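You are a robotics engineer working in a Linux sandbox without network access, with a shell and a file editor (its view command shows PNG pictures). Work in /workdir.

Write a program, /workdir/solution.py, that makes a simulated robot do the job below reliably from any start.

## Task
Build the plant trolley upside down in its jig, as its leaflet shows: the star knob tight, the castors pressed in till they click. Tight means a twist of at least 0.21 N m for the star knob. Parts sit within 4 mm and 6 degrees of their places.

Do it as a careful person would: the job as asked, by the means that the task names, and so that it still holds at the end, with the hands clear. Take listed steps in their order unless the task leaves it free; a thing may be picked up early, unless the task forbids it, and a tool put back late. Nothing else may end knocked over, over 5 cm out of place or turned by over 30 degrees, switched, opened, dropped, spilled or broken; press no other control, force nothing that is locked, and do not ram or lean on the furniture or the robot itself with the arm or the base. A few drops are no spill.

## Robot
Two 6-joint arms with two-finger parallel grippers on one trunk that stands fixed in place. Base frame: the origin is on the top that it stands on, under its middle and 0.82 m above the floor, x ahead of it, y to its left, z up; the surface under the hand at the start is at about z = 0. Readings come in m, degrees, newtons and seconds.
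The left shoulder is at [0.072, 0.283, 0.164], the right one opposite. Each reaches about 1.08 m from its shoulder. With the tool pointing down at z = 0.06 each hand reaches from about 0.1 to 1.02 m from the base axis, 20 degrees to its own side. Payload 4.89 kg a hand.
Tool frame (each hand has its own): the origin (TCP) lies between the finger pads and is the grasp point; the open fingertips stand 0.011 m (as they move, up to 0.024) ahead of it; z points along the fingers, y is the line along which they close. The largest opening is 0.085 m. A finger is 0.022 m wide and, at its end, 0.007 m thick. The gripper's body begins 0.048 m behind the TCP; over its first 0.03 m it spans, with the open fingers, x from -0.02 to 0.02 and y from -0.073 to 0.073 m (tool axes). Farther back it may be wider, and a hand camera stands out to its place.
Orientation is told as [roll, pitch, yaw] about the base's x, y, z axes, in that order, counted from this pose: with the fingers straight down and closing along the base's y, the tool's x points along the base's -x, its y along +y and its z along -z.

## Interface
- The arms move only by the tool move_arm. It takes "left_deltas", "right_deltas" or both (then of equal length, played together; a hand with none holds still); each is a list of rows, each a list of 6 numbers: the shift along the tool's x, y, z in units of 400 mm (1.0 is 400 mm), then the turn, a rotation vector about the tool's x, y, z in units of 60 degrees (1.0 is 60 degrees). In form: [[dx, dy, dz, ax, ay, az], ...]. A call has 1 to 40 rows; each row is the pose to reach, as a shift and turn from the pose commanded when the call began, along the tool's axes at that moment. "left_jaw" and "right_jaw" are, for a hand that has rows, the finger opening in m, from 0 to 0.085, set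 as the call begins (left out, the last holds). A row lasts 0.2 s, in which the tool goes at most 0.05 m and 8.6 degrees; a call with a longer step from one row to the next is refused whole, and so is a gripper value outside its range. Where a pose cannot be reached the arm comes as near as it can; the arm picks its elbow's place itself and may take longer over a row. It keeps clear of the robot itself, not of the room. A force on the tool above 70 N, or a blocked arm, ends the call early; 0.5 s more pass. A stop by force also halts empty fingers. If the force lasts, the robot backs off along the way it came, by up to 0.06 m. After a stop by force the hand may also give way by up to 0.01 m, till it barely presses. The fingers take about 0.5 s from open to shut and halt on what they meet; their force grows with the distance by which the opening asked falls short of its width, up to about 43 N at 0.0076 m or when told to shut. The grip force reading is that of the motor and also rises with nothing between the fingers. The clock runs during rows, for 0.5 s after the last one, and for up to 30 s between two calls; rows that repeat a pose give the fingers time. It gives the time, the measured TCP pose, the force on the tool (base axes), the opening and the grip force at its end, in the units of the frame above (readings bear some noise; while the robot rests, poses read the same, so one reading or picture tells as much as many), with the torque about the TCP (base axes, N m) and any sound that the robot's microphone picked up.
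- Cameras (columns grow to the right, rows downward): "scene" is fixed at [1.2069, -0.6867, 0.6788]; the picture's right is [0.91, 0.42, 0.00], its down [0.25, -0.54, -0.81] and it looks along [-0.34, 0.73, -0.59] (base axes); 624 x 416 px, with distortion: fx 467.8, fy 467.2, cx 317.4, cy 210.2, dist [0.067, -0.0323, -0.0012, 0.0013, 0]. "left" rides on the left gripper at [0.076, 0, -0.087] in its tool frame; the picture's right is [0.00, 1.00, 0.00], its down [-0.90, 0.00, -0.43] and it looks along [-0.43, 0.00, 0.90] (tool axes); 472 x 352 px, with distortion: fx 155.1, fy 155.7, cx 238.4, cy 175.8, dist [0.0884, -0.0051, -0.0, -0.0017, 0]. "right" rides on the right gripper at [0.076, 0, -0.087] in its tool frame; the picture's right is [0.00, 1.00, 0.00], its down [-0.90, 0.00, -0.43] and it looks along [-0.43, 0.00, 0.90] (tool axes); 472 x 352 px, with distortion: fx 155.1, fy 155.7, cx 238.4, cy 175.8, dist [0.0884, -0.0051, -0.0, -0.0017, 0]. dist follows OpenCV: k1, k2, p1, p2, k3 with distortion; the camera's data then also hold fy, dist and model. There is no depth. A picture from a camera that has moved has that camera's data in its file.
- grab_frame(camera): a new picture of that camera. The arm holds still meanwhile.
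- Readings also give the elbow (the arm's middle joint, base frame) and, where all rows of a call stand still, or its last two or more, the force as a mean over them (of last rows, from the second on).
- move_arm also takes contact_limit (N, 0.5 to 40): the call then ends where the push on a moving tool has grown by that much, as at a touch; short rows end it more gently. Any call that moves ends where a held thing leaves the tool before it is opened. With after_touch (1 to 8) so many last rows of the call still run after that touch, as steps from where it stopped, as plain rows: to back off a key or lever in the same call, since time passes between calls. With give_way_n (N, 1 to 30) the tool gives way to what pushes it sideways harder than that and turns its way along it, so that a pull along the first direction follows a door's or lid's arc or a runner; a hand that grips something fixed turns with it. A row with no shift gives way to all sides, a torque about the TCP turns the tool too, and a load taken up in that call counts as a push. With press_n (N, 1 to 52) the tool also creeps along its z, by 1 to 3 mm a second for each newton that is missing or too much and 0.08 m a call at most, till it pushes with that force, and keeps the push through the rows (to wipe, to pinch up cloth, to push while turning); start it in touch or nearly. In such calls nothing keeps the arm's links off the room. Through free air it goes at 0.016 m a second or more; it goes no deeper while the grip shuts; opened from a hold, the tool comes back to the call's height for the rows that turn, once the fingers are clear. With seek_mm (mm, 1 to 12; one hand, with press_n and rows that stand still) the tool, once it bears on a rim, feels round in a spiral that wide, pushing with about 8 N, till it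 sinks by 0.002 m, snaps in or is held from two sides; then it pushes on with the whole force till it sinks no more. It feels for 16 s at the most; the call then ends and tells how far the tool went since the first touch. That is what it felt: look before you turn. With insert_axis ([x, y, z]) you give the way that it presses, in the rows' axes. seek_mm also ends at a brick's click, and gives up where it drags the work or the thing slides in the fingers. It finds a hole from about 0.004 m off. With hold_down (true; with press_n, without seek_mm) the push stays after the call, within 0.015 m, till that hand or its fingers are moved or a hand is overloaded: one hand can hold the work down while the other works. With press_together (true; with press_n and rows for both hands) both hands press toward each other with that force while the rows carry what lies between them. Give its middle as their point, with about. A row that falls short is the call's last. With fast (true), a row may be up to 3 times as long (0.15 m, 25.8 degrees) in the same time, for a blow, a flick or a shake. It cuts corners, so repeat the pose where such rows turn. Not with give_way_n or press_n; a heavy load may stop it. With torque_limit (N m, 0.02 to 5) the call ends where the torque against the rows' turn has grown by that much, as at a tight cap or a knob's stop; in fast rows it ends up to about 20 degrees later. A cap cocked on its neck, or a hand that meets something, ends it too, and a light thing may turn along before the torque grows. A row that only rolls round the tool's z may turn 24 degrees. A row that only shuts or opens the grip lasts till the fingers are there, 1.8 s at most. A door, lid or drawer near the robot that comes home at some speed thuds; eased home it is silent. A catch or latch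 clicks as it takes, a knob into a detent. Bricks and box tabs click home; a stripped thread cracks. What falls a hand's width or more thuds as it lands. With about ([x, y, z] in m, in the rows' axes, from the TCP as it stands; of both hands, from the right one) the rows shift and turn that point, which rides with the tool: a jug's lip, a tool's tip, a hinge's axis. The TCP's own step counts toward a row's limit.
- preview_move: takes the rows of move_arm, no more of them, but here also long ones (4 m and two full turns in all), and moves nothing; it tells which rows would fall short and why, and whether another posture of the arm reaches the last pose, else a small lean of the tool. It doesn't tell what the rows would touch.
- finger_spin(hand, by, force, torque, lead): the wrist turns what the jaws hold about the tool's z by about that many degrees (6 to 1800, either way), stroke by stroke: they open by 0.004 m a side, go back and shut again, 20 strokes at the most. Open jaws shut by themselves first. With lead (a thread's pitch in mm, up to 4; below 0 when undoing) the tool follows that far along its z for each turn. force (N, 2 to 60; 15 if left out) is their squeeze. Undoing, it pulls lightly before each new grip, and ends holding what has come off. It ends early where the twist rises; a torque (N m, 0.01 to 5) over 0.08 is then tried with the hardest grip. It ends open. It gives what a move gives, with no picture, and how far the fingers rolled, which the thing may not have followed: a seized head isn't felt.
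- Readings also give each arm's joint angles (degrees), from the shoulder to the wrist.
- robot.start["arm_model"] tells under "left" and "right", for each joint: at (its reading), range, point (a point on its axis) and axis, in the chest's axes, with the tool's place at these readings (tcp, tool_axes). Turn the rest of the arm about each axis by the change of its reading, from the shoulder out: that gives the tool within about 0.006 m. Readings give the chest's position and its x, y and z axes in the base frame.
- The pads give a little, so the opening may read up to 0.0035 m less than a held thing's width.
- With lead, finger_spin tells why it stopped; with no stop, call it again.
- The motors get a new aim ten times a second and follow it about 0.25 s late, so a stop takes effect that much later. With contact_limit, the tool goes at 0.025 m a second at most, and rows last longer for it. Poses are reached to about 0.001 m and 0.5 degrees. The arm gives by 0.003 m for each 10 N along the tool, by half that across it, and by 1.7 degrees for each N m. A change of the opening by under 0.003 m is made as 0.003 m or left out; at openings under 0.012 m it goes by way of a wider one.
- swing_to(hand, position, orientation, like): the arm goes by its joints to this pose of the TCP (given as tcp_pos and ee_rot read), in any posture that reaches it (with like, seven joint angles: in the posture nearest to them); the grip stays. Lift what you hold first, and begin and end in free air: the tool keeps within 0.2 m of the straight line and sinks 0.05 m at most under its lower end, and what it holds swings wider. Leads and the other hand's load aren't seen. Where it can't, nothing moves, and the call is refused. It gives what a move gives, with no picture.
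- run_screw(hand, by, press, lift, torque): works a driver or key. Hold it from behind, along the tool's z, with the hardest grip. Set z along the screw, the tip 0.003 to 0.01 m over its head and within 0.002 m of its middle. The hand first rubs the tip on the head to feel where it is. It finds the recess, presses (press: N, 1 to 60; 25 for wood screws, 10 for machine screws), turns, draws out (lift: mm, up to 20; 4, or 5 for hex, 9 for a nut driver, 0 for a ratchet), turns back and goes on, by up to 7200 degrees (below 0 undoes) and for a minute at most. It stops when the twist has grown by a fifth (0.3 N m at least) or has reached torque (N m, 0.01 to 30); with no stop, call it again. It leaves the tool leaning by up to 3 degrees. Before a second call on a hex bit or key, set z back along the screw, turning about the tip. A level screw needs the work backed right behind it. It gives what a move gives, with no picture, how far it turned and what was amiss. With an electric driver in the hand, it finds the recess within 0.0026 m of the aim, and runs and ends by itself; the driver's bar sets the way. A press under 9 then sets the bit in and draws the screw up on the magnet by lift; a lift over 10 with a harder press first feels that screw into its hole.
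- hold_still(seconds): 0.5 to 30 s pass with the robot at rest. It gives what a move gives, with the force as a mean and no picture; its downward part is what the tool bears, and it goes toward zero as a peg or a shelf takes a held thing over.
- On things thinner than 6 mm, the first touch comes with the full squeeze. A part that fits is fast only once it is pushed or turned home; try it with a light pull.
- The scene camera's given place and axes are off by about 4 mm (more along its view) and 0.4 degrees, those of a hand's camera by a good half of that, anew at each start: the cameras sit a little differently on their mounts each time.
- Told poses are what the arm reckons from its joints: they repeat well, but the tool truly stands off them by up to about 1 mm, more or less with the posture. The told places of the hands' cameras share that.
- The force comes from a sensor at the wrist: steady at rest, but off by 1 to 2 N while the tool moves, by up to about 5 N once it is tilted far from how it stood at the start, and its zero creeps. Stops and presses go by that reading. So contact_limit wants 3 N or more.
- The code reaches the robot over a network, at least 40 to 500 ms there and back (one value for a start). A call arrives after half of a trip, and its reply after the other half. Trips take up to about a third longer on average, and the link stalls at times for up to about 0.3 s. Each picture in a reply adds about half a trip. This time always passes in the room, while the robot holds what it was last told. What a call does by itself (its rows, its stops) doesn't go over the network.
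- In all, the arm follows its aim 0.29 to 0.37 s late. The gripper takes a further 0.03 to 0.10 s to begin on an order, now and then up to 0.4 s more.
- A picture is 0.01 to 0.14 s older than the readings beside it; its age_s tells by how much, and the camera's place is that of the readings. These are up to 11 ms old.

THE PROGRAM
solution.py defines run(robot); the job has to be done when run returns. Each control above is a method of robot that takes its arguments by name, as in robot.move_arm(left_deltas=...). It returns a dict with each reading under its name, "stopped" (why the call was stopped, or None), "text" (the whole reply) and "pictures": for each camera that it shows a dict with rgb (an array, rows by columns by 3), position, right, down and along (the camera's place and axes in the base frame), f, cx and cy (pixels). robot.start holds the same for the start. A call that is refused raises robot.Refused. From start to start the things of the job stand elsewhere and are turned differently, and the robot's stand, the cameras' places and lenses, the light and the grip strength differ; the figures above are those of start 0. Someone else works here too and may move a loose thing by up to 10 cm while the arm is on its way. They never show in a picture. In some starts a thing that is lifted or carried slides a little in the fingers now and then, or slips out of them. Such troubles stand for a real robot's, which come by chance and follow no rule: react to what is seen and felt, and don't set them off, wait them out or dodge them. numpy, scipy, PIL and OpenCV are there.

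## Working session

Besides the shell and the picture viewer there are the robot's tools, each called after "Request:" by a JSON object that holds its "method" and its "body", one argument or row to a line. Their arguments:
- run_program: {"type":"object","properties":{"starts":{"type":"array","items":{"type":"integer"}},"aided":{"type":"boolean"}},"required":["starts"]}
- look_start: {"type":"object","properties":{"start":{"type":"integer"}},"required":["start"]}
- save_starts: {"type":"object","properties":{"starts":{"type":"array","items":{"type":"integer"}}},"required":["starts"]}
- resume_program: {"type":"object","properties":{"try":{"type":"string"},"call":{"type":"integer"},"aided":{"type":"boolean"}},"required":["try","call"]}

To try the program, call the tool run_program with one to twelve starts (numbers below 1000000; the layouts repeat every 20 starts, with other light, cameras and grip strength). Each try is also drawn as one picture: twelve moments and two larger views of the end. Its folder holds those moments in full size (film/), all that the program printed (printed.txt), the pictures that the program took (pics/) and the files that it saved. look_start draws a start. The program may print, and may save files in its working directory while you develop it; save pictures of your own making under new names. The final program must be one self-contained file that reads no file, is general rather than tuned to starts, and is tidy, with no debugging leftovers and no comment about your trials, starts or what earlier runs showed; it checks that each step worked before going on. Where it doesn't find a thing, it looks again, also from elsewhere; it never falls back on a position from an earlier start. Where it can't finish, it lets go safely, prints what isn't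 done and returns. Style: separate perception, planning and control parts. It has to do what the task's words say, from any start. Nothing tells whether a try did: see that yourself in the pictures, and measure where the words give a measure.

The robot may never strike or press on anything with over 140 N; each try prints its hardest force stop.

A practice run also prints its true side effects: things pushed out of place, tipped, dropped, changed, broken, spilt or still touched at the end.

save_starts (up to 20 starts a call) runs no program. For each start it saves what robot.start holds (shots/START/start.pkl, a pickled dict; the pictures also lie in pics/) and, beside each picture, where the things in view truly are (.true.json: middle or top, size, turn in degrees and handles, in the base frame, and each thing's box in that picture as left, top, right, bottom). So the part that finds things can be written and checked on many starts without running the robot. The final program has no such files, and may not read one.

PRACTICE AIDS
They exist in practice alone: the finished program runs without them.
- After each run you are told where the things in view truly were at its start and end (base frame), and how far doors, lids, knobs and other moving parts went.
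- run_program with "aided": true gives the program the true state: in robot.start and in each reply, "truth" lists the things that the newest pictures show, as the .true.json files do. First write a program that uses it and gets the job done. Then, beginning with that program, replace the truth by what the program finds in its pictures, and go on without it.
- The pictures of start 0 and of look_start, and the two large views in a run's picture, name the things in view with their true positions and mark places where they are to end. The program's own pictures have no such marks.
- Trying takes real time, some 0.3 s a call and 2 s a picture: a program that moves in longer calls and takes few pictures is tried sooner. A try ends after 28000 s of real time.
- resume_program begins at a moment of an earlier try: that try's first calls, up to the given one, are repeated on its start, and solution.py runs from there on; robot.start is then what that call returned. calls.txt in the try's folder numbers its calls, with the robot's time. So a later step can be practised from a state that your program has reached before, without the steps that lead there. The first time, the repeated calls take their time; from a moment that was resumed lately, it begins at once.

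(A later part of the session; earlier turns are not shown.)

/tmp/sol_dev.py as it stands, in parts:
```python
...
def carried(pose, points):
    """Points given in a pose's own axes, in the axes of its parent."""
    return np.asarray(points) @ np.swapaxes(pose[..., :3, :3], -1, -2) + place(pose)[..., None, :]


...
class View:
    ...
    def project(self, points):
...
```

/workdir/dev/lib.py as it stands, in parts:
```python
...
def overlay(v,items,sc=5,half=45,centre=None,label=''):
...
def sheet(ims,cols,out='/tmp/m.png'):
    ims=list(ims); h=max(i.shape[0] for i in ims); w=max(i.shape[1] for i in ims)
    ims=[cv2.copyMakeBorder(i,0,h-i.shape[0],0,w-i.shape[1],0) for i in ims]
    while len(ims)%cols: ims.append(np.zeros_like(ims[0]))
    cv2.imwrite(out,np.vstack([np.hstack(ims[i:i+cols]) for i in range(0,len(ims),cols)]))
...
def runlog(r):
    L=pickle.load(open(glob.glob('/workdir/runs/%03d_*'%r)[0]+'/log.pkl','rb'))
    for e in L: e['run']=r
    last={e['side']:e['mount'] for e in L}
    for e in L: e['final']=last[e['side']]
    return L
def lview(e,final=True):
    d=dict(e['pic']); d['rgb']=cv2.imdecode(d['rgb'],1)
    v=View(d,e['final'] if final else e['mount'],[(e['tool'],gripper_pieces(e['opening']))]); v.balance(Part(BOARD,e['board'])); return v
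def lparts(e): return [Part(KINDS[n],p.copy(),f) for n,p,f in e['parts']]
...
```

```bash
cd /workdir && cat src/4_job.py dev/tail.py dev/lib.py build.sh; nproc; free -g
```

```text
# ======================================================================================
# The job
# ======================================================================================

ATTEMPTS = 5
KNOB_TORQUE, KNOB_LEAD = 0.32, 1.0
MOST_PRESS = 46.0


class Job:
    def __init__(self, robot):
        self.robot = robot
        self.hands = {side: Hand(robot, side) for side in SIDES}
        self.mounts = {side: np.zeros(6) for side in SIDES}
        self.parked = dict.fromkeys(SIDES, False)
        self.world = self.planner = None
        self.steps_left = ['cross beam', 'washer', 'star knob', 'end guards', 'sockets', 'castors']

    # ---- moving and looking

    def go(self, hand, goal, opening=None):
        """Brings a hand to a pose through free air, once the other is out of its way."""
        for other in self.hands.values():
            if other is not hand:
                self.park(other)
        self.parked[hand.side] = False
        width = max(hand.opening, opening or 0.0)
        hand.travel(self.planner.route(hand.side, hand.aim, goal, width, hand.load), opening)

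    def park(self, hand):
        if not self.parked[hand.side]:
            hand.travel(self.planner.route(hand.side, hand.aim, self.planner.park(hand.side), hand.opening, hand.load))
            self.parked[hand.side] = True

    def look(self, hand):
        view = View(hand.picture(), self.mounts[hand.side], [(hand.pose, gripper_pieces(hand.opening))])
        view.balance(self.world.board)
        return view

    def others(self, part):
        return [other for other in self.world.parts
                if other is not part and part.box.distance(place(other.pose)) < 0.15]

    # ---- finding the kit

    def find_bench(self):
        picture = self.robot.start['pictures']['scene']
        for _ in range(3):
            view = View(picture)
            board = find_board(view)
            if board:
                view.balance(board)
                leaflet = find_leaflet(view, board)
                if leaflet:
                    self.world = World(board, leaflet)
                    self.planner = Planner(self.robot.start, self.world)
                    return
            for hand in self.hands.values():
                hand.glide(shifted(hand.aim, (0, 0.05 * np.sign(place(hand.aim)[1]), 0.06)))
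            picture = self.robot.grab_frame(camera='scene')['pictures']['scene']
        raise Stuck('the kit and its leaflet were not found')

    def overview(self, along, yaw=0.0):
        """A picture from high over the board, so far along it."""
        point = carried(self.world.board.pose, [(0.0, along, 0.0)])[0]
        yaws = [heading(self.world.board.pose) + yaw]
        options = {side: self.planner.viewpoint(side, point, 0.18, yaws) for side in SIDES}
        side = min(SIDES, key=lambda name: options[name][1])
        self.go(self.hands[side], options[side][0], FULL_OPENING)
        return side, self.look(self.hands[side])

    def take_stock(self, views):
        """Lists the parts that the pictures show."""
        for kind in LOOSE_KINDS:
            found = sorted((item for view in views for item in find_parts(view, kind, self.world)), key=lambda item: -item[1])
            for pose, _ in found:
                part = Part(kind, pose)
                room = all(other.box.distance(place(part.box.pose)) > 0.005 for other in self.world.parts)
                if room and len(self.world.loose(kind)) < kind.count + (kind is CROSS_BEAM):
                    self.world.parts.append(part)

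    def survey(self):
        self.find_bench()
        views = [self.overview(along) for along in (-0.28, 0.0, 0.28)]
        self.take_stock([view for _, view in views])
        beams = sorted(self.world.loose(CROSS_BEAM), key=lambda beam: abs(beam.pose[:3, 0] @ self.world.board.pose[:3, 0]))
        if len(beams) < 2:
            raise Stuck('the beams were not found')
        beams[0].kind, beams[0].fitted = STUDDED_BEAM, True
        self.world.racks = [Box.around(part.pose, (-0.06, -0.02, -0.03), (0.06, 0.02, 0)) for part in self.world.loose(CASTOR)]
        self.world.racks += [Box.around(part.pose, (-0.025, -0.025, -0.03), (0.025, 0.025, -0.0115)) for part in self.world.loose(SOCKET)]
        self.feel_board(self.hands['left'])
        for side in SIDES:
            self.calibrate(self.hands[side], [view for name, view in views if name == side])
        views = [view for _, view in views]
        for part in (self.world.board, self.world.leaflet):
            part.pose = fit_sheet(views, part.kind, part.pose)
        for part in self.world.parts:
            part.pose = fit([view.among(self.others(part)) for view in views], part.kind, part.pose, LEVEL_SPREAD)[0]
        return beams[0]

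    def feel_board(self, hand):
        """Takes the board's height by a light touch."""
        spots = self.planner.free_spots(0.04)
        poses = np.array([frame(*spot + UP * fingertip_reach(0.0)) @ FINGERS_DOWN for spot in spots])
        pose = poses[self.planner.strain(hand.side, poses, 0.02).argmin()]
        self.go(hand, shifted(pose, 0.05 * UP), 0.02)
        hand.creep(-0.06 * UP, 4.0)
        rise = hand.height - place(pose)[2]
        hand.glide(shifted(hand.aim, 0.05 * UP))
        if abs(rise) < 0.006:
            for thing in [self.world.board] + self.world.parts + self.world.racks:
                thing.pose = shifted(thing.pose, rise * UP)

    def calibrate(self, hand, views):
        """Finds how a hand's camera sits, by looking at the same holes from three sides."""
        marks = [(SOCKET, part.pose) for part in self.world.loose(SOCKET)]
        marks += [(HOLE, part.pose) for part in self.world.loose(GUARD)]
        marks += [(HOLE, part.pose @ frame(x=x)) for part in self.world.parts if part.kind in (STUDDED_BEAM, CROSS_BEAM)
                  for x in (-HOLE_PITCH, HOLE_PITCH)]
        rings = [[self.planner.viewpoint(hand.side, place(pose), 0.09, [yaw]) for yaw in (110, 0, -110)] for _, pose in marks]
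        for pose, _ in min(rings, key=lambda ring: sum(strain for _, strain in ring)):
            self.go(hand, pose, FULL_OPENING)
            views.append(self.look(hand))
        self.mounts[hand.side] = calibrate(views, marks)[0]

    # ---- picking up and putting down

    def sight(self, view, part, radius=0.006):
        """Brings a part's pose up to date from a picture. Tells whether it is there."""
        view = view.among(self.others(part))
        pose, match = fit([view], part.kind, sweep(view, part.kind, part.pose, radius), LEVEL_SPREAD)
        if match > LEAST_MATCH:
            part.pose = pose
        return match > LEAST_MATCH

    def pick(self, transfer):
        hand, part, kind = self.hands[transfer.side], transfer.part, transfer.part.kind
        self.go(hand, transfer.pick @ LOOK_OFFSET, kind.width + FINGER_PLAY)
        if not self.sight(self.look(hand), part):
            raise Lost(f'the {kind.name} is not where it was')
        clear = kind.high[2] + kind.depth + 0.01
        hand.glide(shifted(transfer.pick, clear * UP))
        if hand.creep(place(transfer.pick) - place(hand.aim)) and hand.height > place(transfer.pick)[2] + 0.002:
            hand.glide(shifted(hand.aim, clear * UP))
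            raise Lost(f'the fingers met something at the {kind.name}')
        hand.set_fingers(0.0)
        if abs(hand.opening - kind.width) > 0.004:
            hand.set_fingers(kind.width + FINGER_PLAY)
            hand.glide(shifted(hand.aim, clear * UP))
            raise Lost(f'the fingers missed the {kind.name}')
        hold = inverse(hand.pose) @ part.pose @ frame(yaw=transfer.pick_turn)
        hold[1, 3] = 0.0
        hand.load = Load(part, hold)
        hand.glide(shifted(hand.aim, (kind.travel + 0.015) * UP))
        return hand

    def inspect(self, hand, view):
        """Measures how the part lies in the fingers."""
        load = hand.load
        guess = hand.pose @ load.hold
        pivot = frame(*place(hand.pose @ frame(z=0.015))) @ shifted(hand.pose, -place(hand.pose))
        pose, match = fit([view], load.part.kind, guess, (0.001, 0.0005, 0.0003, 0.2, 0.5, 0.3), pivot)
        if match > LEAST_MATCH:
            load.hold = inverse(hand.pose) @ pose
        load.part.pose = hand.pose @ load.hold

    def sight_seat(self, view, seat):
        if not self.sight(view, seat.base, 0.004):
            raise Setback(f'the seat for the {seat.kind.name} was not seen')
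        pose = seat.pose
        if seat.kind in (GUARD, SOCKET):
            hole = shifted(pose, -UP * place(seat.offset)[2])
            found, match = fit([view.among(self.others(seat.base))], HOLE, hole, LEVEL_SPREAD)
            if match > LEAST_MATCH:
                pose = shifted(pose, place(found) - place(hole))
        return pose

    def lower(self, hand, goal, slack, reach):
        """Lowers the load till it is within slack of the goal's height, feeling for the way in where it stops short."""
        for _ in range(3):
            hand.creep((place(goal)[2] - 0.003 - hand.height) * UP)
            if hand.height < place(goal)[2] + slack:
                return
            hand.seek(reach)
            if hand.height < place(goal)[2] + slack:
                return
        raise Setback(f'the {hand.load.part.kind.name} did not go in')

    def let_go(self, hand, part):
        hand.relax()
        hand.load = None
        hand.set_fingers(part.kind.width + FINGER_PLAY)
        hand.glide(shifted(hand.aim, (part.kind.high[2] + part.kind.depth + 0.012) * UP))

    def hover(self, hand, goal):
        hand.glide(shifted(goal, 0.008 * UP))
        hand.glide(goal)

    def put(self, hand, seat, turn):
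        """Carries the load to its seat, fits it there and checks it."""
        part, kind = hand.load.part, seat.kind
        look = seat.pose @ frame(yaw=turn) @ inverse(hand.load.hold) @ LOOK_OFFSET
        self.go(hand, look)
        view = self.look(hand)
        self.inspect(hand, view)
        target = self.sight_seat(view, seat) @ frame(yaw=turn)
        goal = target @ inverse(hand.load.hold)
        outward = 0.004 * target[:3, 0] * (kind is GUARD)
        self.hover(hand, shifted(goal, outward + (kind.travel + 0.004) * UP))
        if kind is KNOB:
            hand.creep(-0.012 * UP)
            hand.seek(3)
            if not any(hand.screw(KNOB_TORQUE, KNOB_LEAD) for _ in range(6)):
                raise Setback('the knob did not become tight')
        else:
            self.lower(hand, goal, {WASHER: 0.005, SOCKET: 0.004, CASTOR: 0.005}.get(kind, 0.0025), 2 if kind is GUARD else 3)
        if kind is GUARD:
            hand.creep(target[:3, 0] * ((place(goal) - place(hand.pose)) @ target[:3, 0]) + 0.0003 * UP, 4.0)
        if kind is CASTOR and not hand.clicked and not hand.press(MOST_PRESS):
            print('no click')
        self.let_go(hand, part)
        part.pose, part.fitted = target, True
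        self.go(hand, look)
        if not self.sight(self.look(hand), part):
            print('not seen in its seat', kind.name)
        return part

    def set_down(self, hand, pose, turn):
        part = hand.load.part
        goal = pose @ frame(yaw=turn) @ inverse(hand.load.hold)
        self.go(hand, shifted(goal, 0.03 * UP))
        hand.creep(-0.036 * UP)
        part.pose = hand.pose @ hand.load.hold
        part.pose = frame(*place(part.pose)[:2], place(pose)[2], heading(part.pose))
        self.let_go(hand, part)

    def install(self, seat):
        parts = self.world.loose(seat.kind)
        transfer = self.planner.best_transfer(parts, seat.pose)
        if transfer is None:
            first, stop = self.planner.relay(parts, seat.pose)
            self.set_down(self.pick(first), stop, first.seat_turn)
            transfer = self.planner.best_transfer([first.part], seat.pose)
        return self.put(self.pick(transfer), seat, transfer.seat_turn)

    def build(self):
        studded = self.survey()
        if studded.pose[:3, 0] @ self.world.board.pose[:3, 1] < 0:
            studded.pose = studded.pose @ frame(yaw=180)
        cross = self.install(Seat(CROSS_BEAM, studded, frame(yaw=90)))
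        if cross.pose[:3, 0] @ studded.pose[:3, 1] < 0:
            cross.pose = cross.pose @ frame(yaw=180)
        self.install(Seat(WASHER, studded, frame(z=0.003)))
        self.install(Seat(KNOB, studded, frame(z=0.024)))
        ends = [(cross, 180), (studded, 0), (cross, 0), (studded, 180)]
        guards = [self.install(Seat(GUARD, beam, frame(yaw=yaw) @ frame(x=HOLE_PITCH, z=0.003))) for beam, yaw in ends]
        sockets = [self.install(Seat(SOCKET, guard, frame(z=0.006))) for guard in guards]
        for socket, (beam, _) in zip(sockets, ends):
            self.install(Seat(CASTOR, socket, frame(yaw=heading(beam.pose) - heading(socket.pose))))
        for hand in self.hands.values():
            self.park(hand)


def run(robot):
    Job(robot).build()


# ---------------- DEV ONLY ----------------
import pickle, time, traceback, sys
np.set_printoptions(precision=1, suppress=True, linewidth=200)
ORACLE = True
LOG = []
NAMES = {'studded beam': 'studded beam', 'cross beam': 'cross beam', 'washer': 'wide washer', 'star knob': 'star knob', 'end guard': 'end guard', 'socket': 'castor socket', 'castor': 'twin castor'}
def true_pose(kind, t):
    c = np.array(t['centre'], float); T = frame(c[0], c[1], t['foot_top_z'][1], t['yaw'])
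    if kind is GUARD: T = T @ frame(x=-0.00375)
    if kind is CASTOR: T = frame(c[0], c[1], t['foot_top_z'][1] - 0.047, t['yaw']) @ frame(x=-0.014)
    return T
class Rec:
    def __init__(s, r): s.r = r; s.start = r.start; s.n = 0; s.truth = []; s.seen = []; s.t = 0; s.last = None; s.calls = open('trace.txt', 'w')
    def __getattr__(s, name):
        def call(**kw):
            o = getattr(s.r, name)(**kw); s.n += 1
            if name == 'grab_frame':
                s.truth = o.get('truth', []); s.seen += s.truth; print(s.n, name, kw, file=s.calls); return o
            s.t = o['time']; s.last = o
            side = kw.get('hand') or kw.get('camera') or ('left' if 'left_deltas' in kw else 'right')
            if side == 'scene': side = 'left'
            extra = [l[:170] for l in o['text'].split('\n') if l and not l.startswith(('left_', 'right_', 'chest', 'time', 'left joints', 'right joints', 'truth')) and 'as much as was asked' not in l]
            k = {a: (len(b) if 'deltas' in a else round(b, 4) if isinstance(b, float) else b) for a, b in kw.items() if a != 'insert_axis'}
            h = JOB.hands[side] if JOB else None
            print(s.n, '%.1f' % s.t, name, k, o[side + '_tcp_pos'], o[side + '_ee_rot'], 'F', o[side + '_ft_force'], 'T', o[side + '_torque'], 'w', o[side + '_width'], 'j7', o[side + '_joint angles'][6], extra or '', file=s.calls, flush=True)
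            odd = [e for e in extra if not any(w in e for w in ('force on the tool changed', 'sank and bears', 'strokes', 'camera', 'picture'))]
            if odd and name != 'grab_frame': say('   !', name, odd)
            return o
        return call
JOB = None
def say(*a):
    print('[%d %.0f]' % (JOB.robot.n, JOB.robot.t), *a, flush=True)
def mm(v): return np.round(np.asarray(v) * 1000, 1)
def nearest_truth(kind, pose):
    ts = [t for t in JOB.robot.truth if t['name'] == NAMES.get(kind.name)]
    return min(ts, key=lambda t: length(place(true_pose(kind, t)) - place(pose)), default=None)
def vs_truth(kind, pose):
    t = nearest_truth(kind, pose)
    if t is None: return 'no truth'
    T = true_pose(kind, t)
    return 'true-est %s dyaw %.0f tilt %s' % (mm(place(T) - place(pose)), 0 if kind.turns is ROUND else (heading(T) - heading(pose) + 180 / len(kind.turns)) % (360 / len(kind.turns)) - 180 / len(kind.turns), t['tilt'])
def wrap(cls, name):
    def deco(f):
        old = getattr(cls, name); setattr(cls, name, lambda self, *a, **k: f(old, self, *a, **k))
    return deco
def dump_part(p): return (p.kind.name, p.pose.copy(), p.fitted)
@wrap(Hand, 'picture')
def _(old, self):
    pic = old(self); w = JOB.world; fr = sys._getframe(3)
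    loc = fr.f_locals; part = loc.get('part'); seat = loc.get('seat')
    d = dict(pic); d['rgb'] = cv2.imencode('.png', np.asarray(pic['rgb']))[1]
    LOG.append(dict(n=JOB.robot.n, side=self.side, pic=d, tool=self.pose.copy(), opening=self.opening, tag=fr.f_code.co_name, mount=JOB.mounts[self.side].copy(),
                    load=(w.parts.index(self.load.part), self.load.hold.copy()) if self.load else None, truth=JOB.robot.truth, parts=[dump_part(p) for p in w.parts],
                    part=w.parts.index(part) if part in w.parts else None, seat=(w.parts.index(seat.base), seat.offset) if seat else None, board=w.board.pose.copy(), leaflet=w.leaflet.pose.copy()))
    return pic
@wrap(Job, 'take_stock')
def _(old, self, views):
    old(self, views)
    say('stock', [(p.kind.name, np.round(place(p.pose)[:2], 3).tolist(), round(heading(p.pose))) for p in self.world.parts])
    if ORACLE and self.robot.seen:
        self.world.parts[:] = [Part(CROSS_BEAM, frame(0.855, 0.09, 0.036, 90))]
        for kind in LOOSE_KINDS:
            for t in self.robot.seen[::-1] + self.robot.start['truth']:
                if t['name'] == NAMES[kind.name] and all(length(place(p.pose) - place(true_pose(kind, t))) > 0.02 for p in self.world.parts):
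                    self.world.parts.append(Part(kind, true_pose(kind, t)))
@wrap(Job, 'survey')
def _(old, self):
    r = old(self); say('floor', mm(self.world.floor), 'board', mm(place(self.world.board.pose)), 'leaflet', mm(place(self.world.leaflet.pose)), round(heading(self.world.leaflet.pose), 1)); return r
_cal = calibrate
def calibrate(views, marks):
    r = _cal(views, marks); say('mount', mm(r[0][:3]), np.round(np.degrees(r[0][3:]), 2).tolist(), r[1:]); return r
@wrap(Job, 'sight')
def _(old, self, view, part, *a, **k):
    before = part.pose.copy(); ok = old(self, view, part, *a, **k)
    say('sight', part.kind.name, ok, 'moved', mm(place(part.pose) - place(before)), '%.1f' % wrapped(heading(part.pose) - heading(before)), vs_truth(part.kind, part.pose))
    t = nearest_truth(part.kind, before)
    if ORACLE and t and t['tilt'] < 5 and (not ok or length((place(true_pose(part.kind, t)) - place(part.pose))[:2]) > 0.004) and length(place(true_pose(part.kind, t)) - place(before)) < 0.006:
        part.pose = before; say('  ORACLE kept'); return True
    return ok
@wrap(Job, 'inspect')
def _(old, self, hand, view):
    before = hand.load.hold.copy(); r = old(self, hand, view); part = hand.load.part
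    say('held', part.kind.name, 'shift', mm(place(hand.load.hold) - place(before)), 'turn', np.degrees(twist_between(before, hand.load.hold)[3:]), vs_truth(part.kind, part.pose), 'own tilt %.1f' % tilt(part.pose)); return r
@wrap(Job, 'hover')
def _(old, self, hand, goal):
    old(self, hand, goal); say('hover miss', mm(place(hand.pose) - place(goal)), np.degrees(twist_between(goal, hand.pose)[3:]), 'lean %.0f' % (180 - tilt(goal)))
@wrap(Job, 'lower')
def _(old, self, hand, goal, *a):
    try: return old(self, hand, goal, *a)
    finally: say('lowered', mm(place(hand.pose) - place(goal)))
@wrap(Job, 'pick')
def _(old, self, tr):
    say('== pick', tr.part.kind.name, tr.side, mm(place(tr.part.pose))); h = old(self, tr); say('gripped w', h.opening); return h
@wrap(Hand, 'press')
def _(old, self, *a):
    z = self.height; r = old(self, *a); say('press', r, 'F', self.force, 'sank', mm(z - self.height)); return r
def run(robot):
    global JOB
    rec = Rec(robot); JOB = Job(rec); t0 = time.time()
    try: JOB.build()
    except Exception:
        traceback.print_exc(file=sys.stdout)
        for cam in ('left', 'right', 'scene'):
            rec.grab_frame(camera=cam)
        say('truth', [(t['name'], t['centre'], t['yaw'], t['tilt']) for t in rec.truth])
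    finally:
        pickle.dump(LOG, open('log.pkl', 'wb')); say('real %.0f s' % (time.time() - t0))
import glob, json, os, pickle, sys, cv2, numpy as np
src=''.join(open(f).read() for f in sorted(glob.glob('/workdir/src/[0-9]_*.py')))
open('/tmp/sol_dev.py','w').write(src); sys.path.insert(0,'/tmp')
from sol_dev import *
import sol_dev as S
np.set_printoptions(precision=4,suppress=True,linewidth=170)
def load(f):
    d=json.load(open(f[:-4]+'.json')); d['rgb']=cv2.imread(f)[...,::-1]; return d
CAMT=np.eye(4); CAMT[:3,:3]=np.array([[0,1,0],[-0.902,0,-0.4316],[-0.4316,0,0.902]]).T; CAMT[:3,3]=CAMERA_IN_TOOL
BRD=Part(BOARD,frame(0.855,0.09,0.012))
def hview(f,w=0.085,mount=np.zeros(6)):
    v=View(load(f),mount); v.tool=v.told@inverse(CAMT); v.screens=[(v.tool,gripper_pieces(w))]; v.balance(BRD); return v
def overlay(v,items,sc=5,half=45,centre=None,label=''):
    if centre is None:
        k,p=items[0]; centre=v.project(carried(p,[(k.low+k.high)/2]))[0]
    x0,y0=np.round(centre-half).astype(int)
    M=np.array([[sc,0,(0.5-x0)*sc-0.5],[0,sc,(0.5-y0)*sc-0.5]],float)
    im=cv2.warpAffine(np.clip(v.rgb,0,255).astype(np.uint8)[...,::-1].copy(),M,(2*half*sc,2*half*sc),flags=cv2.INTER_CUBIC)
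    for k,p in items:
        o=outline_of(v,k,p)
        if not len(o.points): continue
        px=v.project(carried(p,o.points)); g,t=nearest_edges(v,px,o,1.5)
        for q,gg,tt in zip(px,g,t):
            cv2.circle(im,tuple(int(a) for a in np.round(M@[q[0],q[1],1])),1,(0,255,255) if tt>0.5 and abs(gg)<0.9 else (0,0,255),-1)
    cv2.putText(im,label,(3,14),0,0.45,(255,0,255),1)
    return im
def sheet(ims,cols,out='/tmp/m.png'):
    ims=list(ims); h=max(i.shape[0] for i in ims); w=max(i.shape[1] for i in ims)
    ims=[cv2.copyMakeBorder(i,0,h-i.shape[0],0,w-i.shape[1],0) for i in ims]
    while len(ims)%cols: ims.append(np.zeros_like(ims[0]))
    cv2.imwrite(out,np.vstack([np.hstack(ims[i:i+cols]) for i in range(0,len(ims),cols)]))
KINDS={k.name:k for k in LOOSE_KINDS+(STUDDED_BEAM,)}
NAMES = {'studded beam':'studded beam','cross beam': 'cross beam', 'washer': 'wide washer', 'star knob': 'star knob', 'end guard': 'end guard', 'socket': 'castor socket', 'castor': 'twin castor'}
def runlog(r):
    L=pickle.load(open(glob.glob('/workdir/runs/%03d_*'%r)[0]+'/log.pkl','rb'))
    for e in L: e['run']=r
    last={e['side']:e['mount'] for e in L}
    for e in L: e['final']=last[e['side']]
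    return L
def lview(e,final=True):
    d=dict(e['pic']); d['rgb']=cv2.imdecode(d['rgb'],1)
    v=View(d,e['final'] if final else e['mount'],[(e['tool'],gripper_pieces(e['opening']))]); v.balance(Part(BOARD,e['board'])); return v
def lparts(e): return [Part(KINDS[n],p.copy(),f) for n,p,f in e['parts']]
def mm(v): return np.round(np.asarray(v)*1000,1)
#!/bin/bash
# ./build.sh [tail files...]
cd /workdir; cat src/[0-9]_*.py "$@" > solution.py; python3 -m py_compile solution.py && wc -l solution.py
2
               total        used        free      shared  buff/cache   available
Mem:               3           0           3           0           0           3
Swap:              0           0           0
```

View /workdir/start0/pics/000_scene.png

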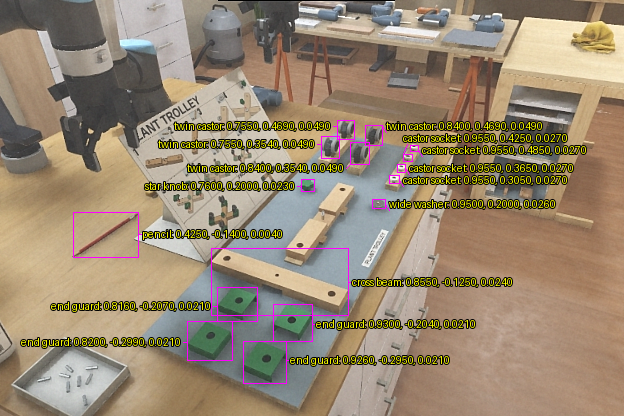

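```bash
cd /workdir && cat dev/p6.py; ls runs; ls runs/012*/ ; cat runs/012*/printed.txt | cut -c1-220
```

```text
from lib import *
r=int(sys.argv[1]); mode=sys.argv[2]; L=runlog(r); ims=[]
for e in L:
    P=lparts(e)
    if mode=='held' and e['load']:
        v=lview(e); p=P[e['load'][0]]; guess=e['tool']@e['load'][1]
        pivot=frame(*place(e['tool']@frame(z=0.015)))@shifted(e['tool'],-place(e['tool']))
        q,m=fit([v],p.kind,guess,(0.003,0.002,0.0003,0.2,0.5,0.3),pivot)
        d=mm(place(inverse(e['tool'])@q)-place(e['load'][1]))
        ims.append(overlay(v,[(p.kind,q)],*((1,200) if p.kind is CROSS_BEAM else (4,50)),label='%d %s %.2f %s'%(e['n'],p.kind.name[:6],m,d)))
    if mode==e['tag'] and not e['load']:
        v=lview(e); p=P[e['part']]; v=v.among([o for o in P if o is not p])
        q,m=fit([v],p.kind,sweep(v,p.kind,p.pose,0.005,range(0,72,8) if p.kind is KNOB else (0,)),LEVEL_SPREAD)
        ims.append(overlay(v,[(p.kind,q)],*((1,200) if p.kind is CROSS_BEAM else (5,40)),label='%d %s %.2f %s'%(e['n'],p.kind.name[:6],m,mm(place(q)-place(p.pose)))))
sheet(ims,5)
002_start1
003_start0
004_start0
005_start0
006_start0
007_start0
008_start0
009_start0
010_start0
011_start19
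012_start19
calls.txt
film
film.png
log.pkl
pics
printed.txt
solution.py
trace.txt
[8 13] stock [('cross beam', [0.854, 0.087], 90), ('washer', [0.948, 0.196], 0), ('end guard', [0.817, -0.21], 180), ('end guard', [0.817, -0.298], -90), ('end guard', [0.927, -0.21], 90), ('end guard', [0.92, -0.298], 0
[17 46] mount [ 0.1  1.9 -5.7] [-0.12, -0.02, 0.04] (11, 0.02626223426459262)
[24 62] mount [2.2 1.5 4. ] [-0.03, 0.09, 0.13] (14, 0.08665253045737133)
[24 62] floor 11.4 board [855.3  90.4  11.4] leaflet [710.2 142.7  -0. ] 1.0
[24 62] == pick cross beam right [ 856.1 -125.8   35.4]
[27 72] sight cross beam True moved [-0.6  1.2  0. ] 0.2 true-est [-0.5 -0.4  0.6] dyaw 0 tilt 0
[31 80] gripped w 0.044
[33 82] held cross beam shift [ 0.4 -0.3  0.2] turn [-0.   0.1  0.1] true-est [-0.  -0.6  1.6] dyaw -0 tilt 0 own tilt 0.2
[33 82] sight studded beam True moved [-0.6  1.5  0. ] -0.1 true-est [ 0.2 -0.1 11.6] dyaw 0 tilt 0
[35 84] hover miss [-0.3 -0.5 -0.1] [-0.1  0.1  0.2] lean 4
[36 87] lowered [ 0.2 -0.5 -0. ]
[40 91] sight cross beam True moved [ 0.1 -0.3  0. ] -0.5 true-est [-0.9 -0.8  0.6] dyaw -0 tilt 0
[40 91] == pick washer left [950.8 198.3  26.4]
[44 103] sight washer True moved [-0.1 -0.1  0. ] 0.1 true-est [-0.6  1.8  0.6] dyaw 0 tilt 0
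[48 110] gripped w 0.028
[50 111] held washer shift [-0.8  0.2 -0. ] turn [ 0.  0. -0.] true-est [-0.1  0.9  0.8] dyaw 0 tilt 0 own tilt 0.2
[50 111] sight studded beam True moved [-0.  -2.9  0. ] 0.2 true-est [-0.8  1.8 11.6] dyaw -0 tilt 0
[52 114] hover miss [-0.  -0.5 -0.1] [ 0.2 -0.1  0.2] lean 8
[54 120]    ! move_arm ['the left tool went since the first touch: [0.0, 0.0005, -0.009]']
[54 120] lowered [-0.1  0.1  1.5]
[58 123] sight washer True moved [ 0.5 -0.5  0. ] 0.1 true-est [-1.2  1.3  0.6] dyaw 0 tilt 0
[58 123] == pick star knob left [760.4 198.2  32.4]
[60 127] sight star knob True moved [-0.1 -0.1  0. ] 1.8 true-est [-0.3  1.8  0.6] dyaw -0 tilt 0
[64 133] gripped w 0.0328
[66 135] held star knob shift [0. 0. 0.] turn [0. 0. 0.] true-est [0.1 1.6 1. ] dyaw -18 tilt 0 own tilt 0.0
[66 135] sight studded beam True moved [ 0.6 -0.5  0. ] -0.1 true-est [-0.4  2.3 11.6] dyaw 0 tilt 0
[68 138] hover miss [-0.1  0.  -0.3] [ 0.  -0.1 -0.2] lean 0
[70 147]    ! move_arm ['the left tool went since the first touch: [-0.0014, 0.0009, 0.0]']
[71 213]    ! finger_spin ['fingers rolled: 1120.0']
[72 278]    ! finger_spin ['fingers rolled: 900.0']
[73 304]    ! finger_spin ['fingers rolled: 133.0', 'stopped: the twist at the wrist rose to the torque asked for']
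[77 311] sight star knob False moved [0. 0. 0.] 0.0 true-est [-0.4  3.3  0.6] dyaw -34 tilt 0
[77 311]   ORACLE kept
[77 311] == pick end guard right [ 820.5 -206.9   29.4]
[80 317] sight end guard True moved [-0.1 -0.   0. ] 0.0 true-est [-0.7 -0.1  0.6] dyaw 0 tilt 0
[84 323] gripped w 0.0509
[88 331] == pick end guard left [775.7  11.1  29.4]
[91 336] sight end guard True moved [-0.2 -1.4  0. ] 0.1 true-est [-0.9  0.9  0.6] dyaw 0 tilt 0
[95 343] gripped w 0.0512
[98 352] held end guard shift [0.3 1.  0.1] turn [ 0.   0.1 -0.2] true-est [ 0.3  1.4 -0. ] dyaw -0 tilt 0 own tilt 0.3
[98 352] sight cross beam True moved [ 1.3 -1.4  0. ] 1.3 true-est [-1.2  0.5  0.6] dyaw 0 tilt 0
[100 355] hover miss [-0.1 -0.3  0.7] [0.1 0.  0.2] lean 20
[102 361]    ! move_arm ['the left tool went since the first touch: [0.0023, 0.0005, -0.0137]', 'the left forearm leant on something, up to 27 N']
[102 361] lowered [ 6.3 -0.1  1.5]
[103 362]    ! move_arm ['the left forearm leant on something, up to 17 N']
[108 368] sight end guard True moved [2.6 0.1 0. ] -0.3 true-est [0.2 1.1 0.6] dyaw -0 tilt 0
[108 368] == pick end guard right [ 820.2 -294.4   29.4]
[112 382] sight end guard True moved [ 0.1 -0.4  0. ] -0.0 true-est [-0.3 -0.4  0.6] dyaw 0 tilt 0
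[116 390] gripped w 0.0509
[120 398] == pick end guard left [775.5  10.9  29.4]
[123 404] sight end guard True moved [ 0.9 -1.8  0. ] 0.1 true-est [-0.1  1.6  0.6] dyaw 0 tilt 0
[127 411] gripped w 0.0509
[129 416] held end guard shift [ 2.5 -0.1  0.1] turn [-0.  -0.3  0. ] true-est [-0.4  1.9  1. ] dyaw 0 tilt 0 own tilt 0.1
[129 416] sight studded beam True moved [0.1 2.3 0. ] 0.4 no truth
[131 419] hover miss [-0.3 -0.5 -0.9] [ 0.  -0.1  0.1] lean 0
[132 421] lowered [ 0.2  3.6 -0. ]
[137 426] sight end guard True moved [0.4 0.5 0. ] 0.2 true-est [-0.1  1.7  0.6] dyaw 0 tilt 0
[137 426] == pick end guard right [ 929.5 -208.3   29.4]
[140 433] sight end guard True moved [1. 1. 0.] -0.8 true-est [-0.5 -0.4  0.6] dyaw 0 tilt 0
[144 440] gripped w 0.0512
[146 443] held end guard shift [0. 0. 0.] turn [ 0. -0. -0.] true-est [-0.5 -0.3  0.4] dyaw 0 tilt 0 own tilt 0.2
[146 443] sight cross beam True moved [-0.4  1.1  0. ] 0.0 true-est [-0.8 -0.6  0.6] dyaw 0 tilt 0
[148 446] hover miss [ 0.4 -0.2 -0.3] [ 0.1  0.  -0.4] lean 0
[150 452]    ! move_arm ['the right tool went since the first touch: [0.0001, -0.0014, -0.0148]']
[150 452] lowered [-3.7 -1.4  0.1]
[155 457] sight end guard True moved [ 0.2 -0.4  0. ] -0.0 true-est [-0.7 -1.1  0.6] dyaw 0 tilt 0
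[155 457] == pick end guard right [ 929.7 -294.5   29.4]
[157 461] sight end guard True moved [ 0.6 -0.4  0. ] 0.7 true-est [-0.6 -0.1  0.6] dyaw -0 tilt 0
[161 468] gripped w 0.0509
[163 471] held end guard shift [0. 0. 0.] turn [ 0. -0. -0.] true-est [-0.1 -0.3  0.8] dyaw -0 tilt 0 own tilt 0.4
[163 471] sight studded beam True moved [0.4 1.2 0. ] -0.1 true-est [-0.9 -1.3 11.6] dyaw -0 tilt 0
[165 474] hover miss [0.4 0.5 0.2] [-0.1  0.   0.1] lean 8
[167 482]    ! move_arm ['the right tool went since the first touch: [-0.0023, -0.0014, -0.0149]']
[167 482] lowered [-1.6 -4.7 -0.1]
[172 487] sight end guard True moved [-0.2  0.6  0. ] 0.0 true-est [-0.5 -1.3  0.6] dyaw -0 tilt 0
[172 487] == pick socket left [955.6 423.4  39.4]
[176 498] sight socket True moved [ 0.1 -0.1  0. ] -0.1 true-est [-0.7  1.6  0.6] dyaw 0 tilt 0
[180 504] gripped w 0.0221
[182 507] held socket shift [0. 0. 0.] turn [ 0. -0.  0.] true-est [-0.4  0.1  0.4] dyaw 0 tilt 0 own tilt 0.1
[182 507] sight end guard True moved [-0.1  0.2  0. ] 0.1 true-est [-0.7  0.9  0.6] dyaw -0 tilt 0
[184 510] hover miss [ 0.1  0.3 -0.4] [ 0.2  0.2 -0.1] lean 23
[186 518]    ! move_arm ['the left tool went since the first touch: [-0.0039, 0.0004, -0.0156]']
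[186 518] lowered [-3.3  0.1  1.3]
[190 521] sight socket True moved [-3.1 -1.1  0. ] 0.0 true-est [-0.1  1.9  0.6] dyaw 0 tilt 0
[190 521] == pick socket left [955.7 363.5  39.4]
[192 524] sight socket True moved [ 0.2 -0.6  0. ] 0.0 true-est [-0.9  2.2  0.6] dyaw 0 tilt 0
[196 531] gripped w 0.0227
[198 533] held socket shift [0.7 0.1 0. ] turn [ 0. -0. -0.] true-est [-1.8  1.5  0.6] dyaw 0 tilt 0 own tilt 0.1
[198 533] sight end guard True moved [-0.6  0.   0. ] -0.3 true-est [-0.5  1.6  0.6] dyaw -0 tilt 0
[200 535] hover miss [-0.1  0.   0.6] [ 0.1 -0.  -0.2] lean 4
[201 538] lowered [0.8 0.1 3.5]
[205 541] sight socket True moved [0.3 0.2 0. ] -0.1 true-est [-0.7  2.1  0.6] dyaw 0 tilt 0
[205 541] == pick socket left [955.4 483.2  39.4]
[207 544] sight socket True moved [ 0.8 -0.5  0. ] -0.1 true-est [-1.2  1.3  0.6] dyaw 0 tilt 0
[211 551] gripped w 0.0227
[213 555] held socket shift [0. 0. 0.] turn [ 0.  0. -0.] true-est [-0.5  1.6  0.8] dyaw 0 tilt 0 own tilt 0.2
[213 555] sight end guard True moved [-0.5 -1.9  0. ] 0.2 true-est [-0.2  1.8  0.6] dyaw 0 tilt 0
[215 557] hover miss [0.3 0.1 0.3] [0.2 0.1 0.2] lean 4
[216 560] lowered [0.2 0.  1.3]
[220 563] sight socket True moved [-0.3 -0.5  0. ] 0.0 true-est [-0.9  2.   0.6] dyaw 0 tilt 0
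[220 563] == pick socket left [955.4 303.3  39.4]
[222 566] sight socket True moved [ 0.4 -0.3  0. ] 0.1 true-est [-0.9  1.   0.6] dyaw 0 tilt 0
[226 572] gripped w 0.0227
[228 575] held socket shift [0.7 0.2 0. ] turn [ 0. -0. -0.] true-est [-1.9  1.3  1. ] dyaw 0 tilt 0 own tilt 0.2
[228 575] sight end guard True moved [ 0.3 -2.1  0. ] 0.2 true-est [-0.8  1.8  0.6] dyaw -1 tilt 0
[230 578] hover miss [ 0.   0.3 -0. ] [-0.1  0.1 -0.3] lean 8
[231 580] lowered [ 0.2 -0.6  3.8]
[235 584] sight socket True moved [-0.2 -0.4  0. ] -0.1 true-est [-1.1  1.2  0.6] dyaw 0 tilt 0
[235 584] == pick castor left [755.5 455.3  35.4]
[237 588] sight castor False moved [0. 0. 0.] 0.0 true-est [-0.5 -0.3  0.6] dyaw -1 tilt 2
[237 588]   ORACLE kept
[241 596] gripped w 0.0381
[245 607] held castor shift [-1.  -0.1 -0.1] turn [-0. -0. -0.] true-est [ 1.9 -0.   1.2] dyaw -1 tilt 2 own tilt 0.2
[245 607] sight socket True moved [0.1 0.5 0. ] -0.0 true-est [-0.3  1.4  0.6] dyaw 0 tilt 0
[247 610] hover miss [-1.  -0.4  0.1] [-0.  -0.   0.1] lean 20
[249 618]    ! move_arm ['the left tool went since the first touch: [-0.0009, 0.0028, -0.0175]']
[249 618] lowered [-1.4  2.2  1.7]
[255 624]    ! move_arm ['heard: snap']
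[255 624] press True F [-0.5 -0.5 23. ] sank 2.3
[260 630] sight castor True moved [-0.9  0.2  0. ] 0.0 true-est [1.6 2.2 0.6] dyaw -1 tilt 0
[260 630] == pick castor left [840.9 454.8  35.4]
[263 639] sight castor True moved [-0.4  0.6  0. ] 2.1 true-est [-0.4 -1.4  0.6] dyaw -2 tilt 2
[267 647] gripped w 0.0384
[269 650] held castor shift [ 0.7 -0.4  0. ] turn [-0.  0.  0.] true-est [-0.3 -0.1  0.7] dyaw 2 tilt 1 own tilt 0.2
[269 650] sight socket True moved [-0.6  0.1  0. ] -0.0 true-est [-0.1  2.1  0.6] dyaw 0 tilt 0
[271 652] hover miss [ 0.3  0.  -0.1] [-0.1 -0.3 -0.1] lean 0
[272 655] lowered [0.7 0.2 1.7]
[278 661]    ! move_arm ['heard: snap']
[278 661] press True F [-0.6 -0.8 28.9] sank 1.4
[283 666] sight castor True moved [1.1 0.5 0. ] -0.1 true-est [-0.7 -0.4  0.6] dyaw 2 tilt 0
[283 666] == pick castor left [840.6 340.4  35.4]
[286 673] sight castor True moved [0.7 0.1 0. ] 1.1 true-est [-1.3 -1.5  0.6] dyaw -0 tilt 2
[290 680] gripped w 0.0381
[292 685] held castor shift [-0.  -0.5  0. ] turn [0. 0. 0.] true-est [1.3 1.1 0.7] dyaw -1 tilt 2 own tilt 0.3
[292 685] sight socket True moved [ 0. -0.  0.] 0.0 true-est [-0.9  2.   0.6] dyaw 0 tilt 0
[294 688] hover miss [ 0.6  0.2 -0.1] [-0.1  0.2 -0.4] lean 0
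[296 695]    ! move_arm ['the left tool went since the first touch: [-0.0028, 0.0006, -0.0178]']
[296 695] lowered [-2.2  0.7  1.9]
[301 700]    ! move_arm ['heard: snap']
[301 700] press True F [-0.7  1.5 25.5] sank 1.8
[306 705] sight castor True moved [-1.8 -0.8  0. ] -0.4 true-est [0.9 3.  0.6] dyaw 1 tilt 0
[306 705] == pick castor left [755.6 341.   35.4]
[308 709] sight castor True moved [-0.7 -0.7  0. ] -0.7 true-est [ 0.1 -0.3  0.6] dyaw 1 tilt 2
[312 716] gripped w 0.0384
[314 720] held castor shift [0. 0. 0.] turn [ 0. -0. -0.] true-est [-0.1 -0.4  1.2] dyaw 1 tilt 3 own tilt 0.3
[314 720] sight socket True moved [-2.5 -0.5  0. ] -0.0 true-est [-0.6  1.8  0.6] dyaw 0 tilt 0
[316 723] hover miss [ 0.2 -0.1  0.3] [-0.2  0.1 -0. ] lean 12
[318 731]    ! move_arm ['the left tool went since the first touch: [-0.0016, 0.0012, -0.0173]']
[318 731] lowered [-1.2  1.2  2. ]
[322 735]    ! move_arm ['heard: snap']
[322 735] press True F [-0.9 -0.2 17.5] sank 2.3
[327 741] sight castor True moved [0.1 0.9 0. ] 0.7 true-est [-0.4 -1.1  0.6] dyaw 0 tilt 0
[328 744] real 1178 s
```

```bash
cd /workdir/dev && cat > q1.py <<'EOF'
from lib import *
L=runlog(12); ims=[]
for e in L:
    if e['n'] in (237,263,286,308,260,283,306,327,245,269,292,314):
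        v=lview(e); P=lparts(e); p=P[e['load'][0] if e['load'] else e['part']]
        pose=e['tool']@e['load'][1] if e['load'] else p.pose
        c=v.project(carried(pose,[(0.014,0,0.025)]))[0]
        ims.append(overlay(v,[],4,52,centre=c,label=str(e['n'])))
sheet(ims,4)
EOF
python3 q1.py
```

```text
(no output)
```

View /tmp/m.png

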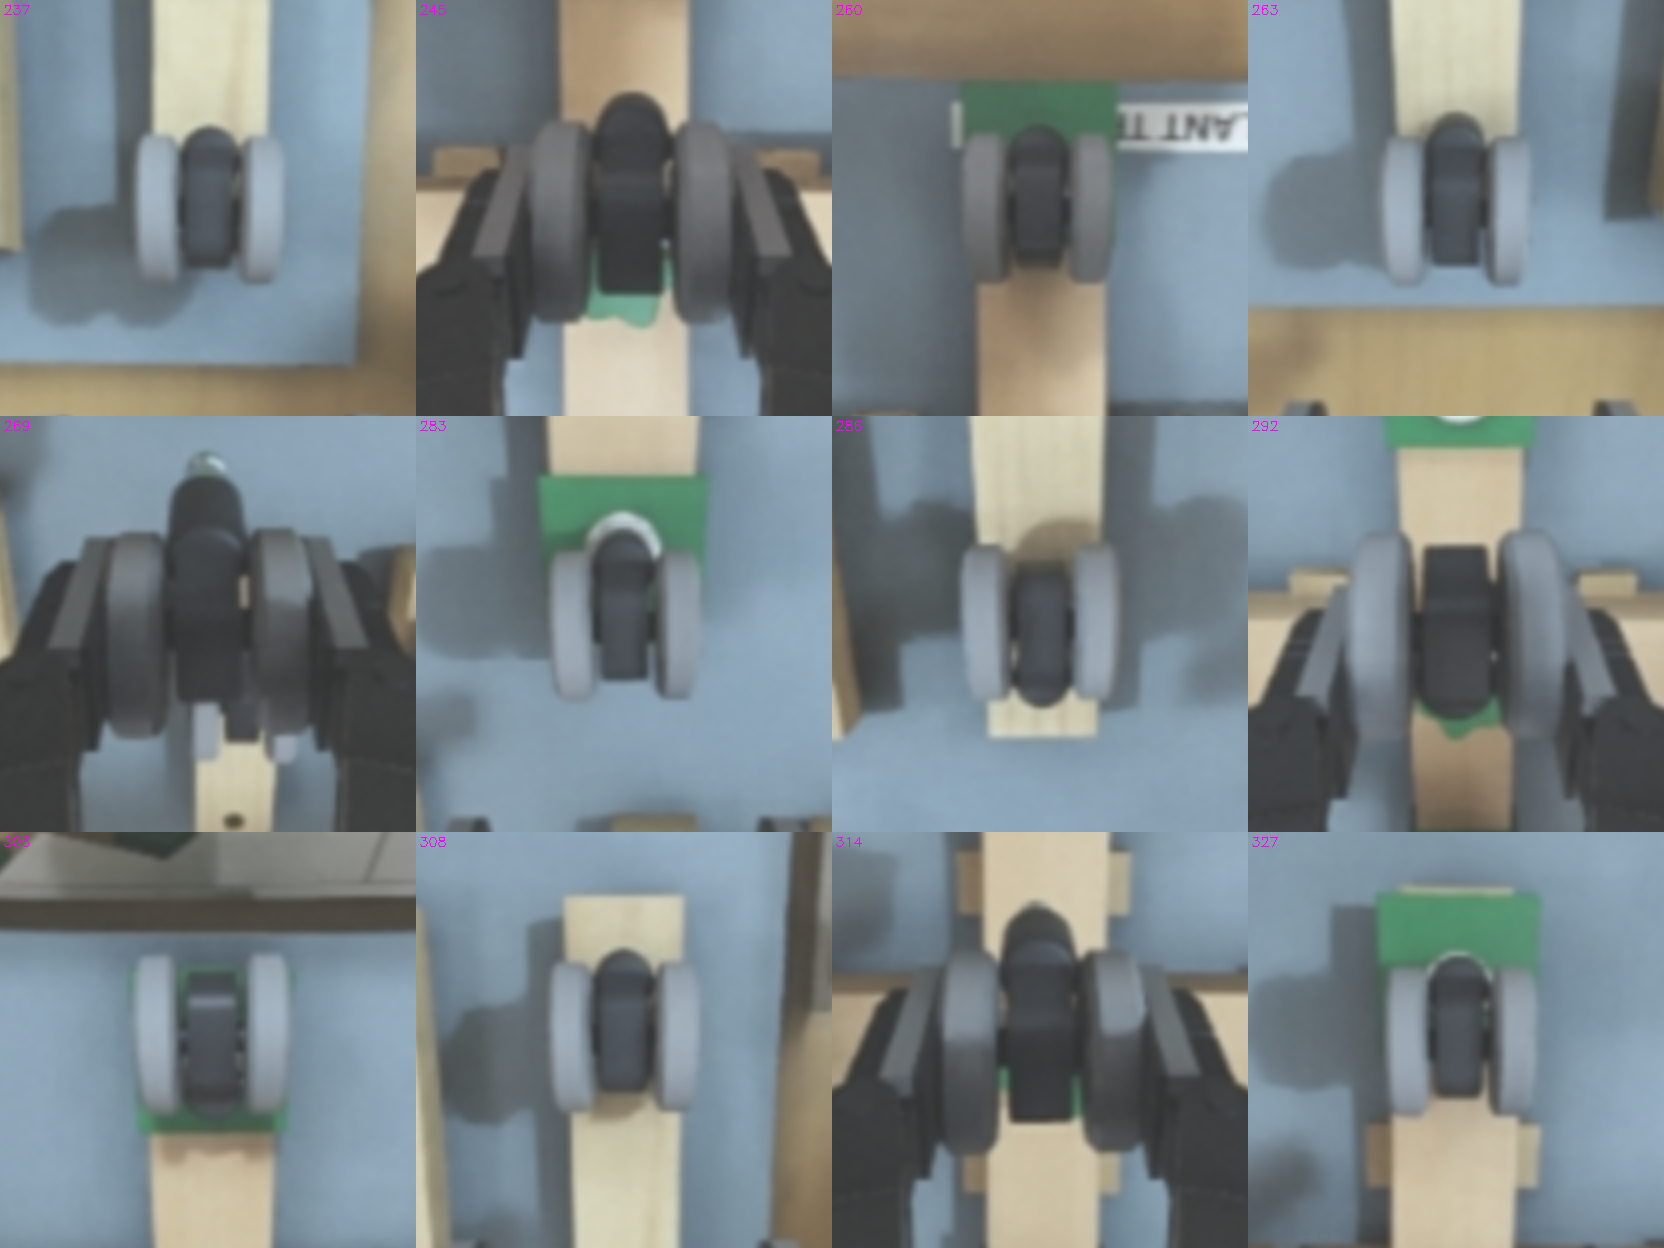

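```bash
cd /workdir/dev && cat > q2.py <<'EOF'
from lib import *
L=runlog(12)
for e in L:
    if e['n'] in (237,245,260,269,292,306,327):
        print(e['n'],e['side'],[ (k,v) for t in e['truth'] if t['name']=='twin castor' for k,v in t.items() if k not in('name','box')][:12])
for e in L:
    if e['n'] in (66,77,98,182):
        print(e['n'],[t for t in e['truth'] if t['name'] in('star knob',)][:1])
EOF
python3 q2.py; ls ../runs/00[3-9]*/pics | head -80 | tr '\n' ' '
```

```text
237 left [('centre', [0.755, 0.354, 0.049]), ('size', [0.044, 0.038, 0.066]), ('yaw', 90.0), ('tilt', 2), ('foot_top_z', [0.015, 0.083]), ('centre', [0.755, 0.469, 0.049]), ('size', [0.044, 0.038, 0.066]), ('yaw', 90.0), ('tilt', 2), ('foot_top_z', [0.015, 0.083]), ('centre', [0.84, 0.353, 0.049]), ('size', [0.044, 0.038, 0.066])]
245 left [('centre', [0.755, 0.354, 0.049]), ('size', [0.044, 0.038, 0.066]), ('yaw', 90.0), ('tilt', 2), ('foot_top_z', [0.015, 0.083]), ('centre', [0.896, 0.088, 0.111]), ('size', [0.044, 0.038, 0.066]), ('yaw', -180.0), ('tilt', 2), ('foot_top_z', [0.077, 0.145]), ('centre', [0.84, 0.353, 0.049]), ('size', [0.044, 0.038, 0.066])]
260 left [('centre', [0.755, 0.354, 0.049]), ('size', [0.044, 0.038, 0.066]), ('yaw', 90.0), ('tilt', 2), ('foot_top_z', [0.015, 0.083]), ('centre', [0.958, 0.092, 0.059]), ('size', [0.044, 0.038, 0.066]), ('yaw', -180.0), ('tilt', 0), ('foot_top_z', [0.025, 0.092]), ('centre', [0.84, 0.353, 0.049]), ('size', [0.044, 0.038, 0.066])]
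269 left [('centre', [0.755, 0.354, 0.049]), ('size', [0.044, 0.038, 0.066]), ('yaw', 90.0), ('tilt', 2), ('foot_top_z', [0.015, 0.083]), ('centre', [0.958, 0.092, 0.059]), ('size', [0.044, 0.038, 0.066]), ('yaw', -180.0), ('tilt', 0), ('foot_top_z', [0.025, 0.092]), ('centre', [0.84, 0.353, 0.049]), ('size', [0.044, 0.038, 0.066])]
292 left [('centre', [0.755, 0.354, 0.049]), ('size', [0.044, 0.038, 0.066]), ('yaw', 90.0), ('tilt', 2), ('foot_top_z', [0.015, 0.083]), ('centre', [0.958, 0.091, 0.059]), ('size', [0.044, 0.038, 0.066]), ('yaw', -180.0), ('tilt', 0), ('foot_top_z', [0.025, 0.092]), ('centre', [0.768, 0.087, 0.128]), ('size', [0.044, 0.038, 0.066])]
306 left [('centre', [0.755, 0.354, 0.049]), ('size', [0.044, 0.038, 0.066]), ('yaw', 90.0), ('tilt', 2), ('foot_top_z', [0.015, 0.083]), ('centre', [0.957, 0.09, 0.059]), ('size', [0.044, 0.038, 0.066]), ('yaw', 180.0), ('tilt', 0), ('foot_top_z', [0.025, 0.092]), ('centre', [0.725, 0.088, 0.059]), ('size', [0.044, 0.038, 0.066])]
327 left [('centre', [0.854, -0.014, 0.059]), ('size', [0.044, 0.038, 0.066]), ('yaw', 91.0), ('tilt', 0), ('foot_top_z', [0.025, 0.092]), ('centre', [0.958, 0.089, 0.059]), ('size', [0.044, 0.038, 0.066]), ('yaw', 180.0), ('tilt', 0), ('foot_top_z', [0.025, 0.092]), ('centre', [0.726, 0.089, 0.059]), ('size', [0.044, 0.038, 0.066])]
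66 [{'name': 'star knob', 'centre': [0.875, 0.123, 0.12], 'size': [0.033, 0.031, 0.021], 'yaw': 78.0, 'tilt': 0, 'foot_top_z': [0.109, 0.13]}]
77 [{'name': 'star knob', 'centre': [0.855, 0.09, 0.049], 'size': [0.033, 0.031, 0.021], 'yaw': 62.0, 'tilt': 0, 'foot_top_z': [0.039, 0.06]}]
98 [{'name': 'star knob', 'centre': [0.855, 0.09, 0.049], 'size': [0.033, 0.031, 0.021], 'yaw': 62.0, 'tilt': 0, 'foot_top_z': [0.039, 0.06]}]
182 [{'name': 'star knob', 'centre': [0.855, 0.09, 0.049], 'size': [0.033, 0.031, 0.021], 'yaw': 61.0, 'tilt': 0, 'foot_top_z': [0.039, 0.06]}]
../runs/003_start0/pics: 000_left.json 000_left.png 000_right.json 000_right.png 000_scene.json 000_scene.png 003_left.json 003_left.png 006_left.json 006_left.png 008_left.json 008_left.png 010_left.json 010_left.png 013_left.json 013_left.png 016_left.json 016_left.png 018_left.json 018_left.png 021_left.json 021_left.png 023_left.json 023_left.png 025_left.json 025_left.png 029_right.json 029_right.png 032_right.json 032_right.png 034_right.json 034_right.png  ../runs/004_start0/pics: 000_left.json 000_left.png 000_right.json 000_right.png 000_scene.json 000_scene.png 005_left.json 005_left.png 007_left.json 007_left.png 010_left.json 010_left.png 012_left.json 012_left.png 014_left.json 014_left.png 017_left.json 017_left.png 019_left.json 019_left.png 021_left.json 021_left.png 024_left.json 024_left.png 051_left.json 051_left.png 054_left.json 054_left.png 055_scene.json 055_scene.png 061_right.json 061_right.png 064_right.json 064_right.png 066_right.json 066_right.png 067_left.json 067_left.png  ../runs/005_start0/pics: 000_left.json 000_left.png 000_right.json 000_right.png 000_scene.json 
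```

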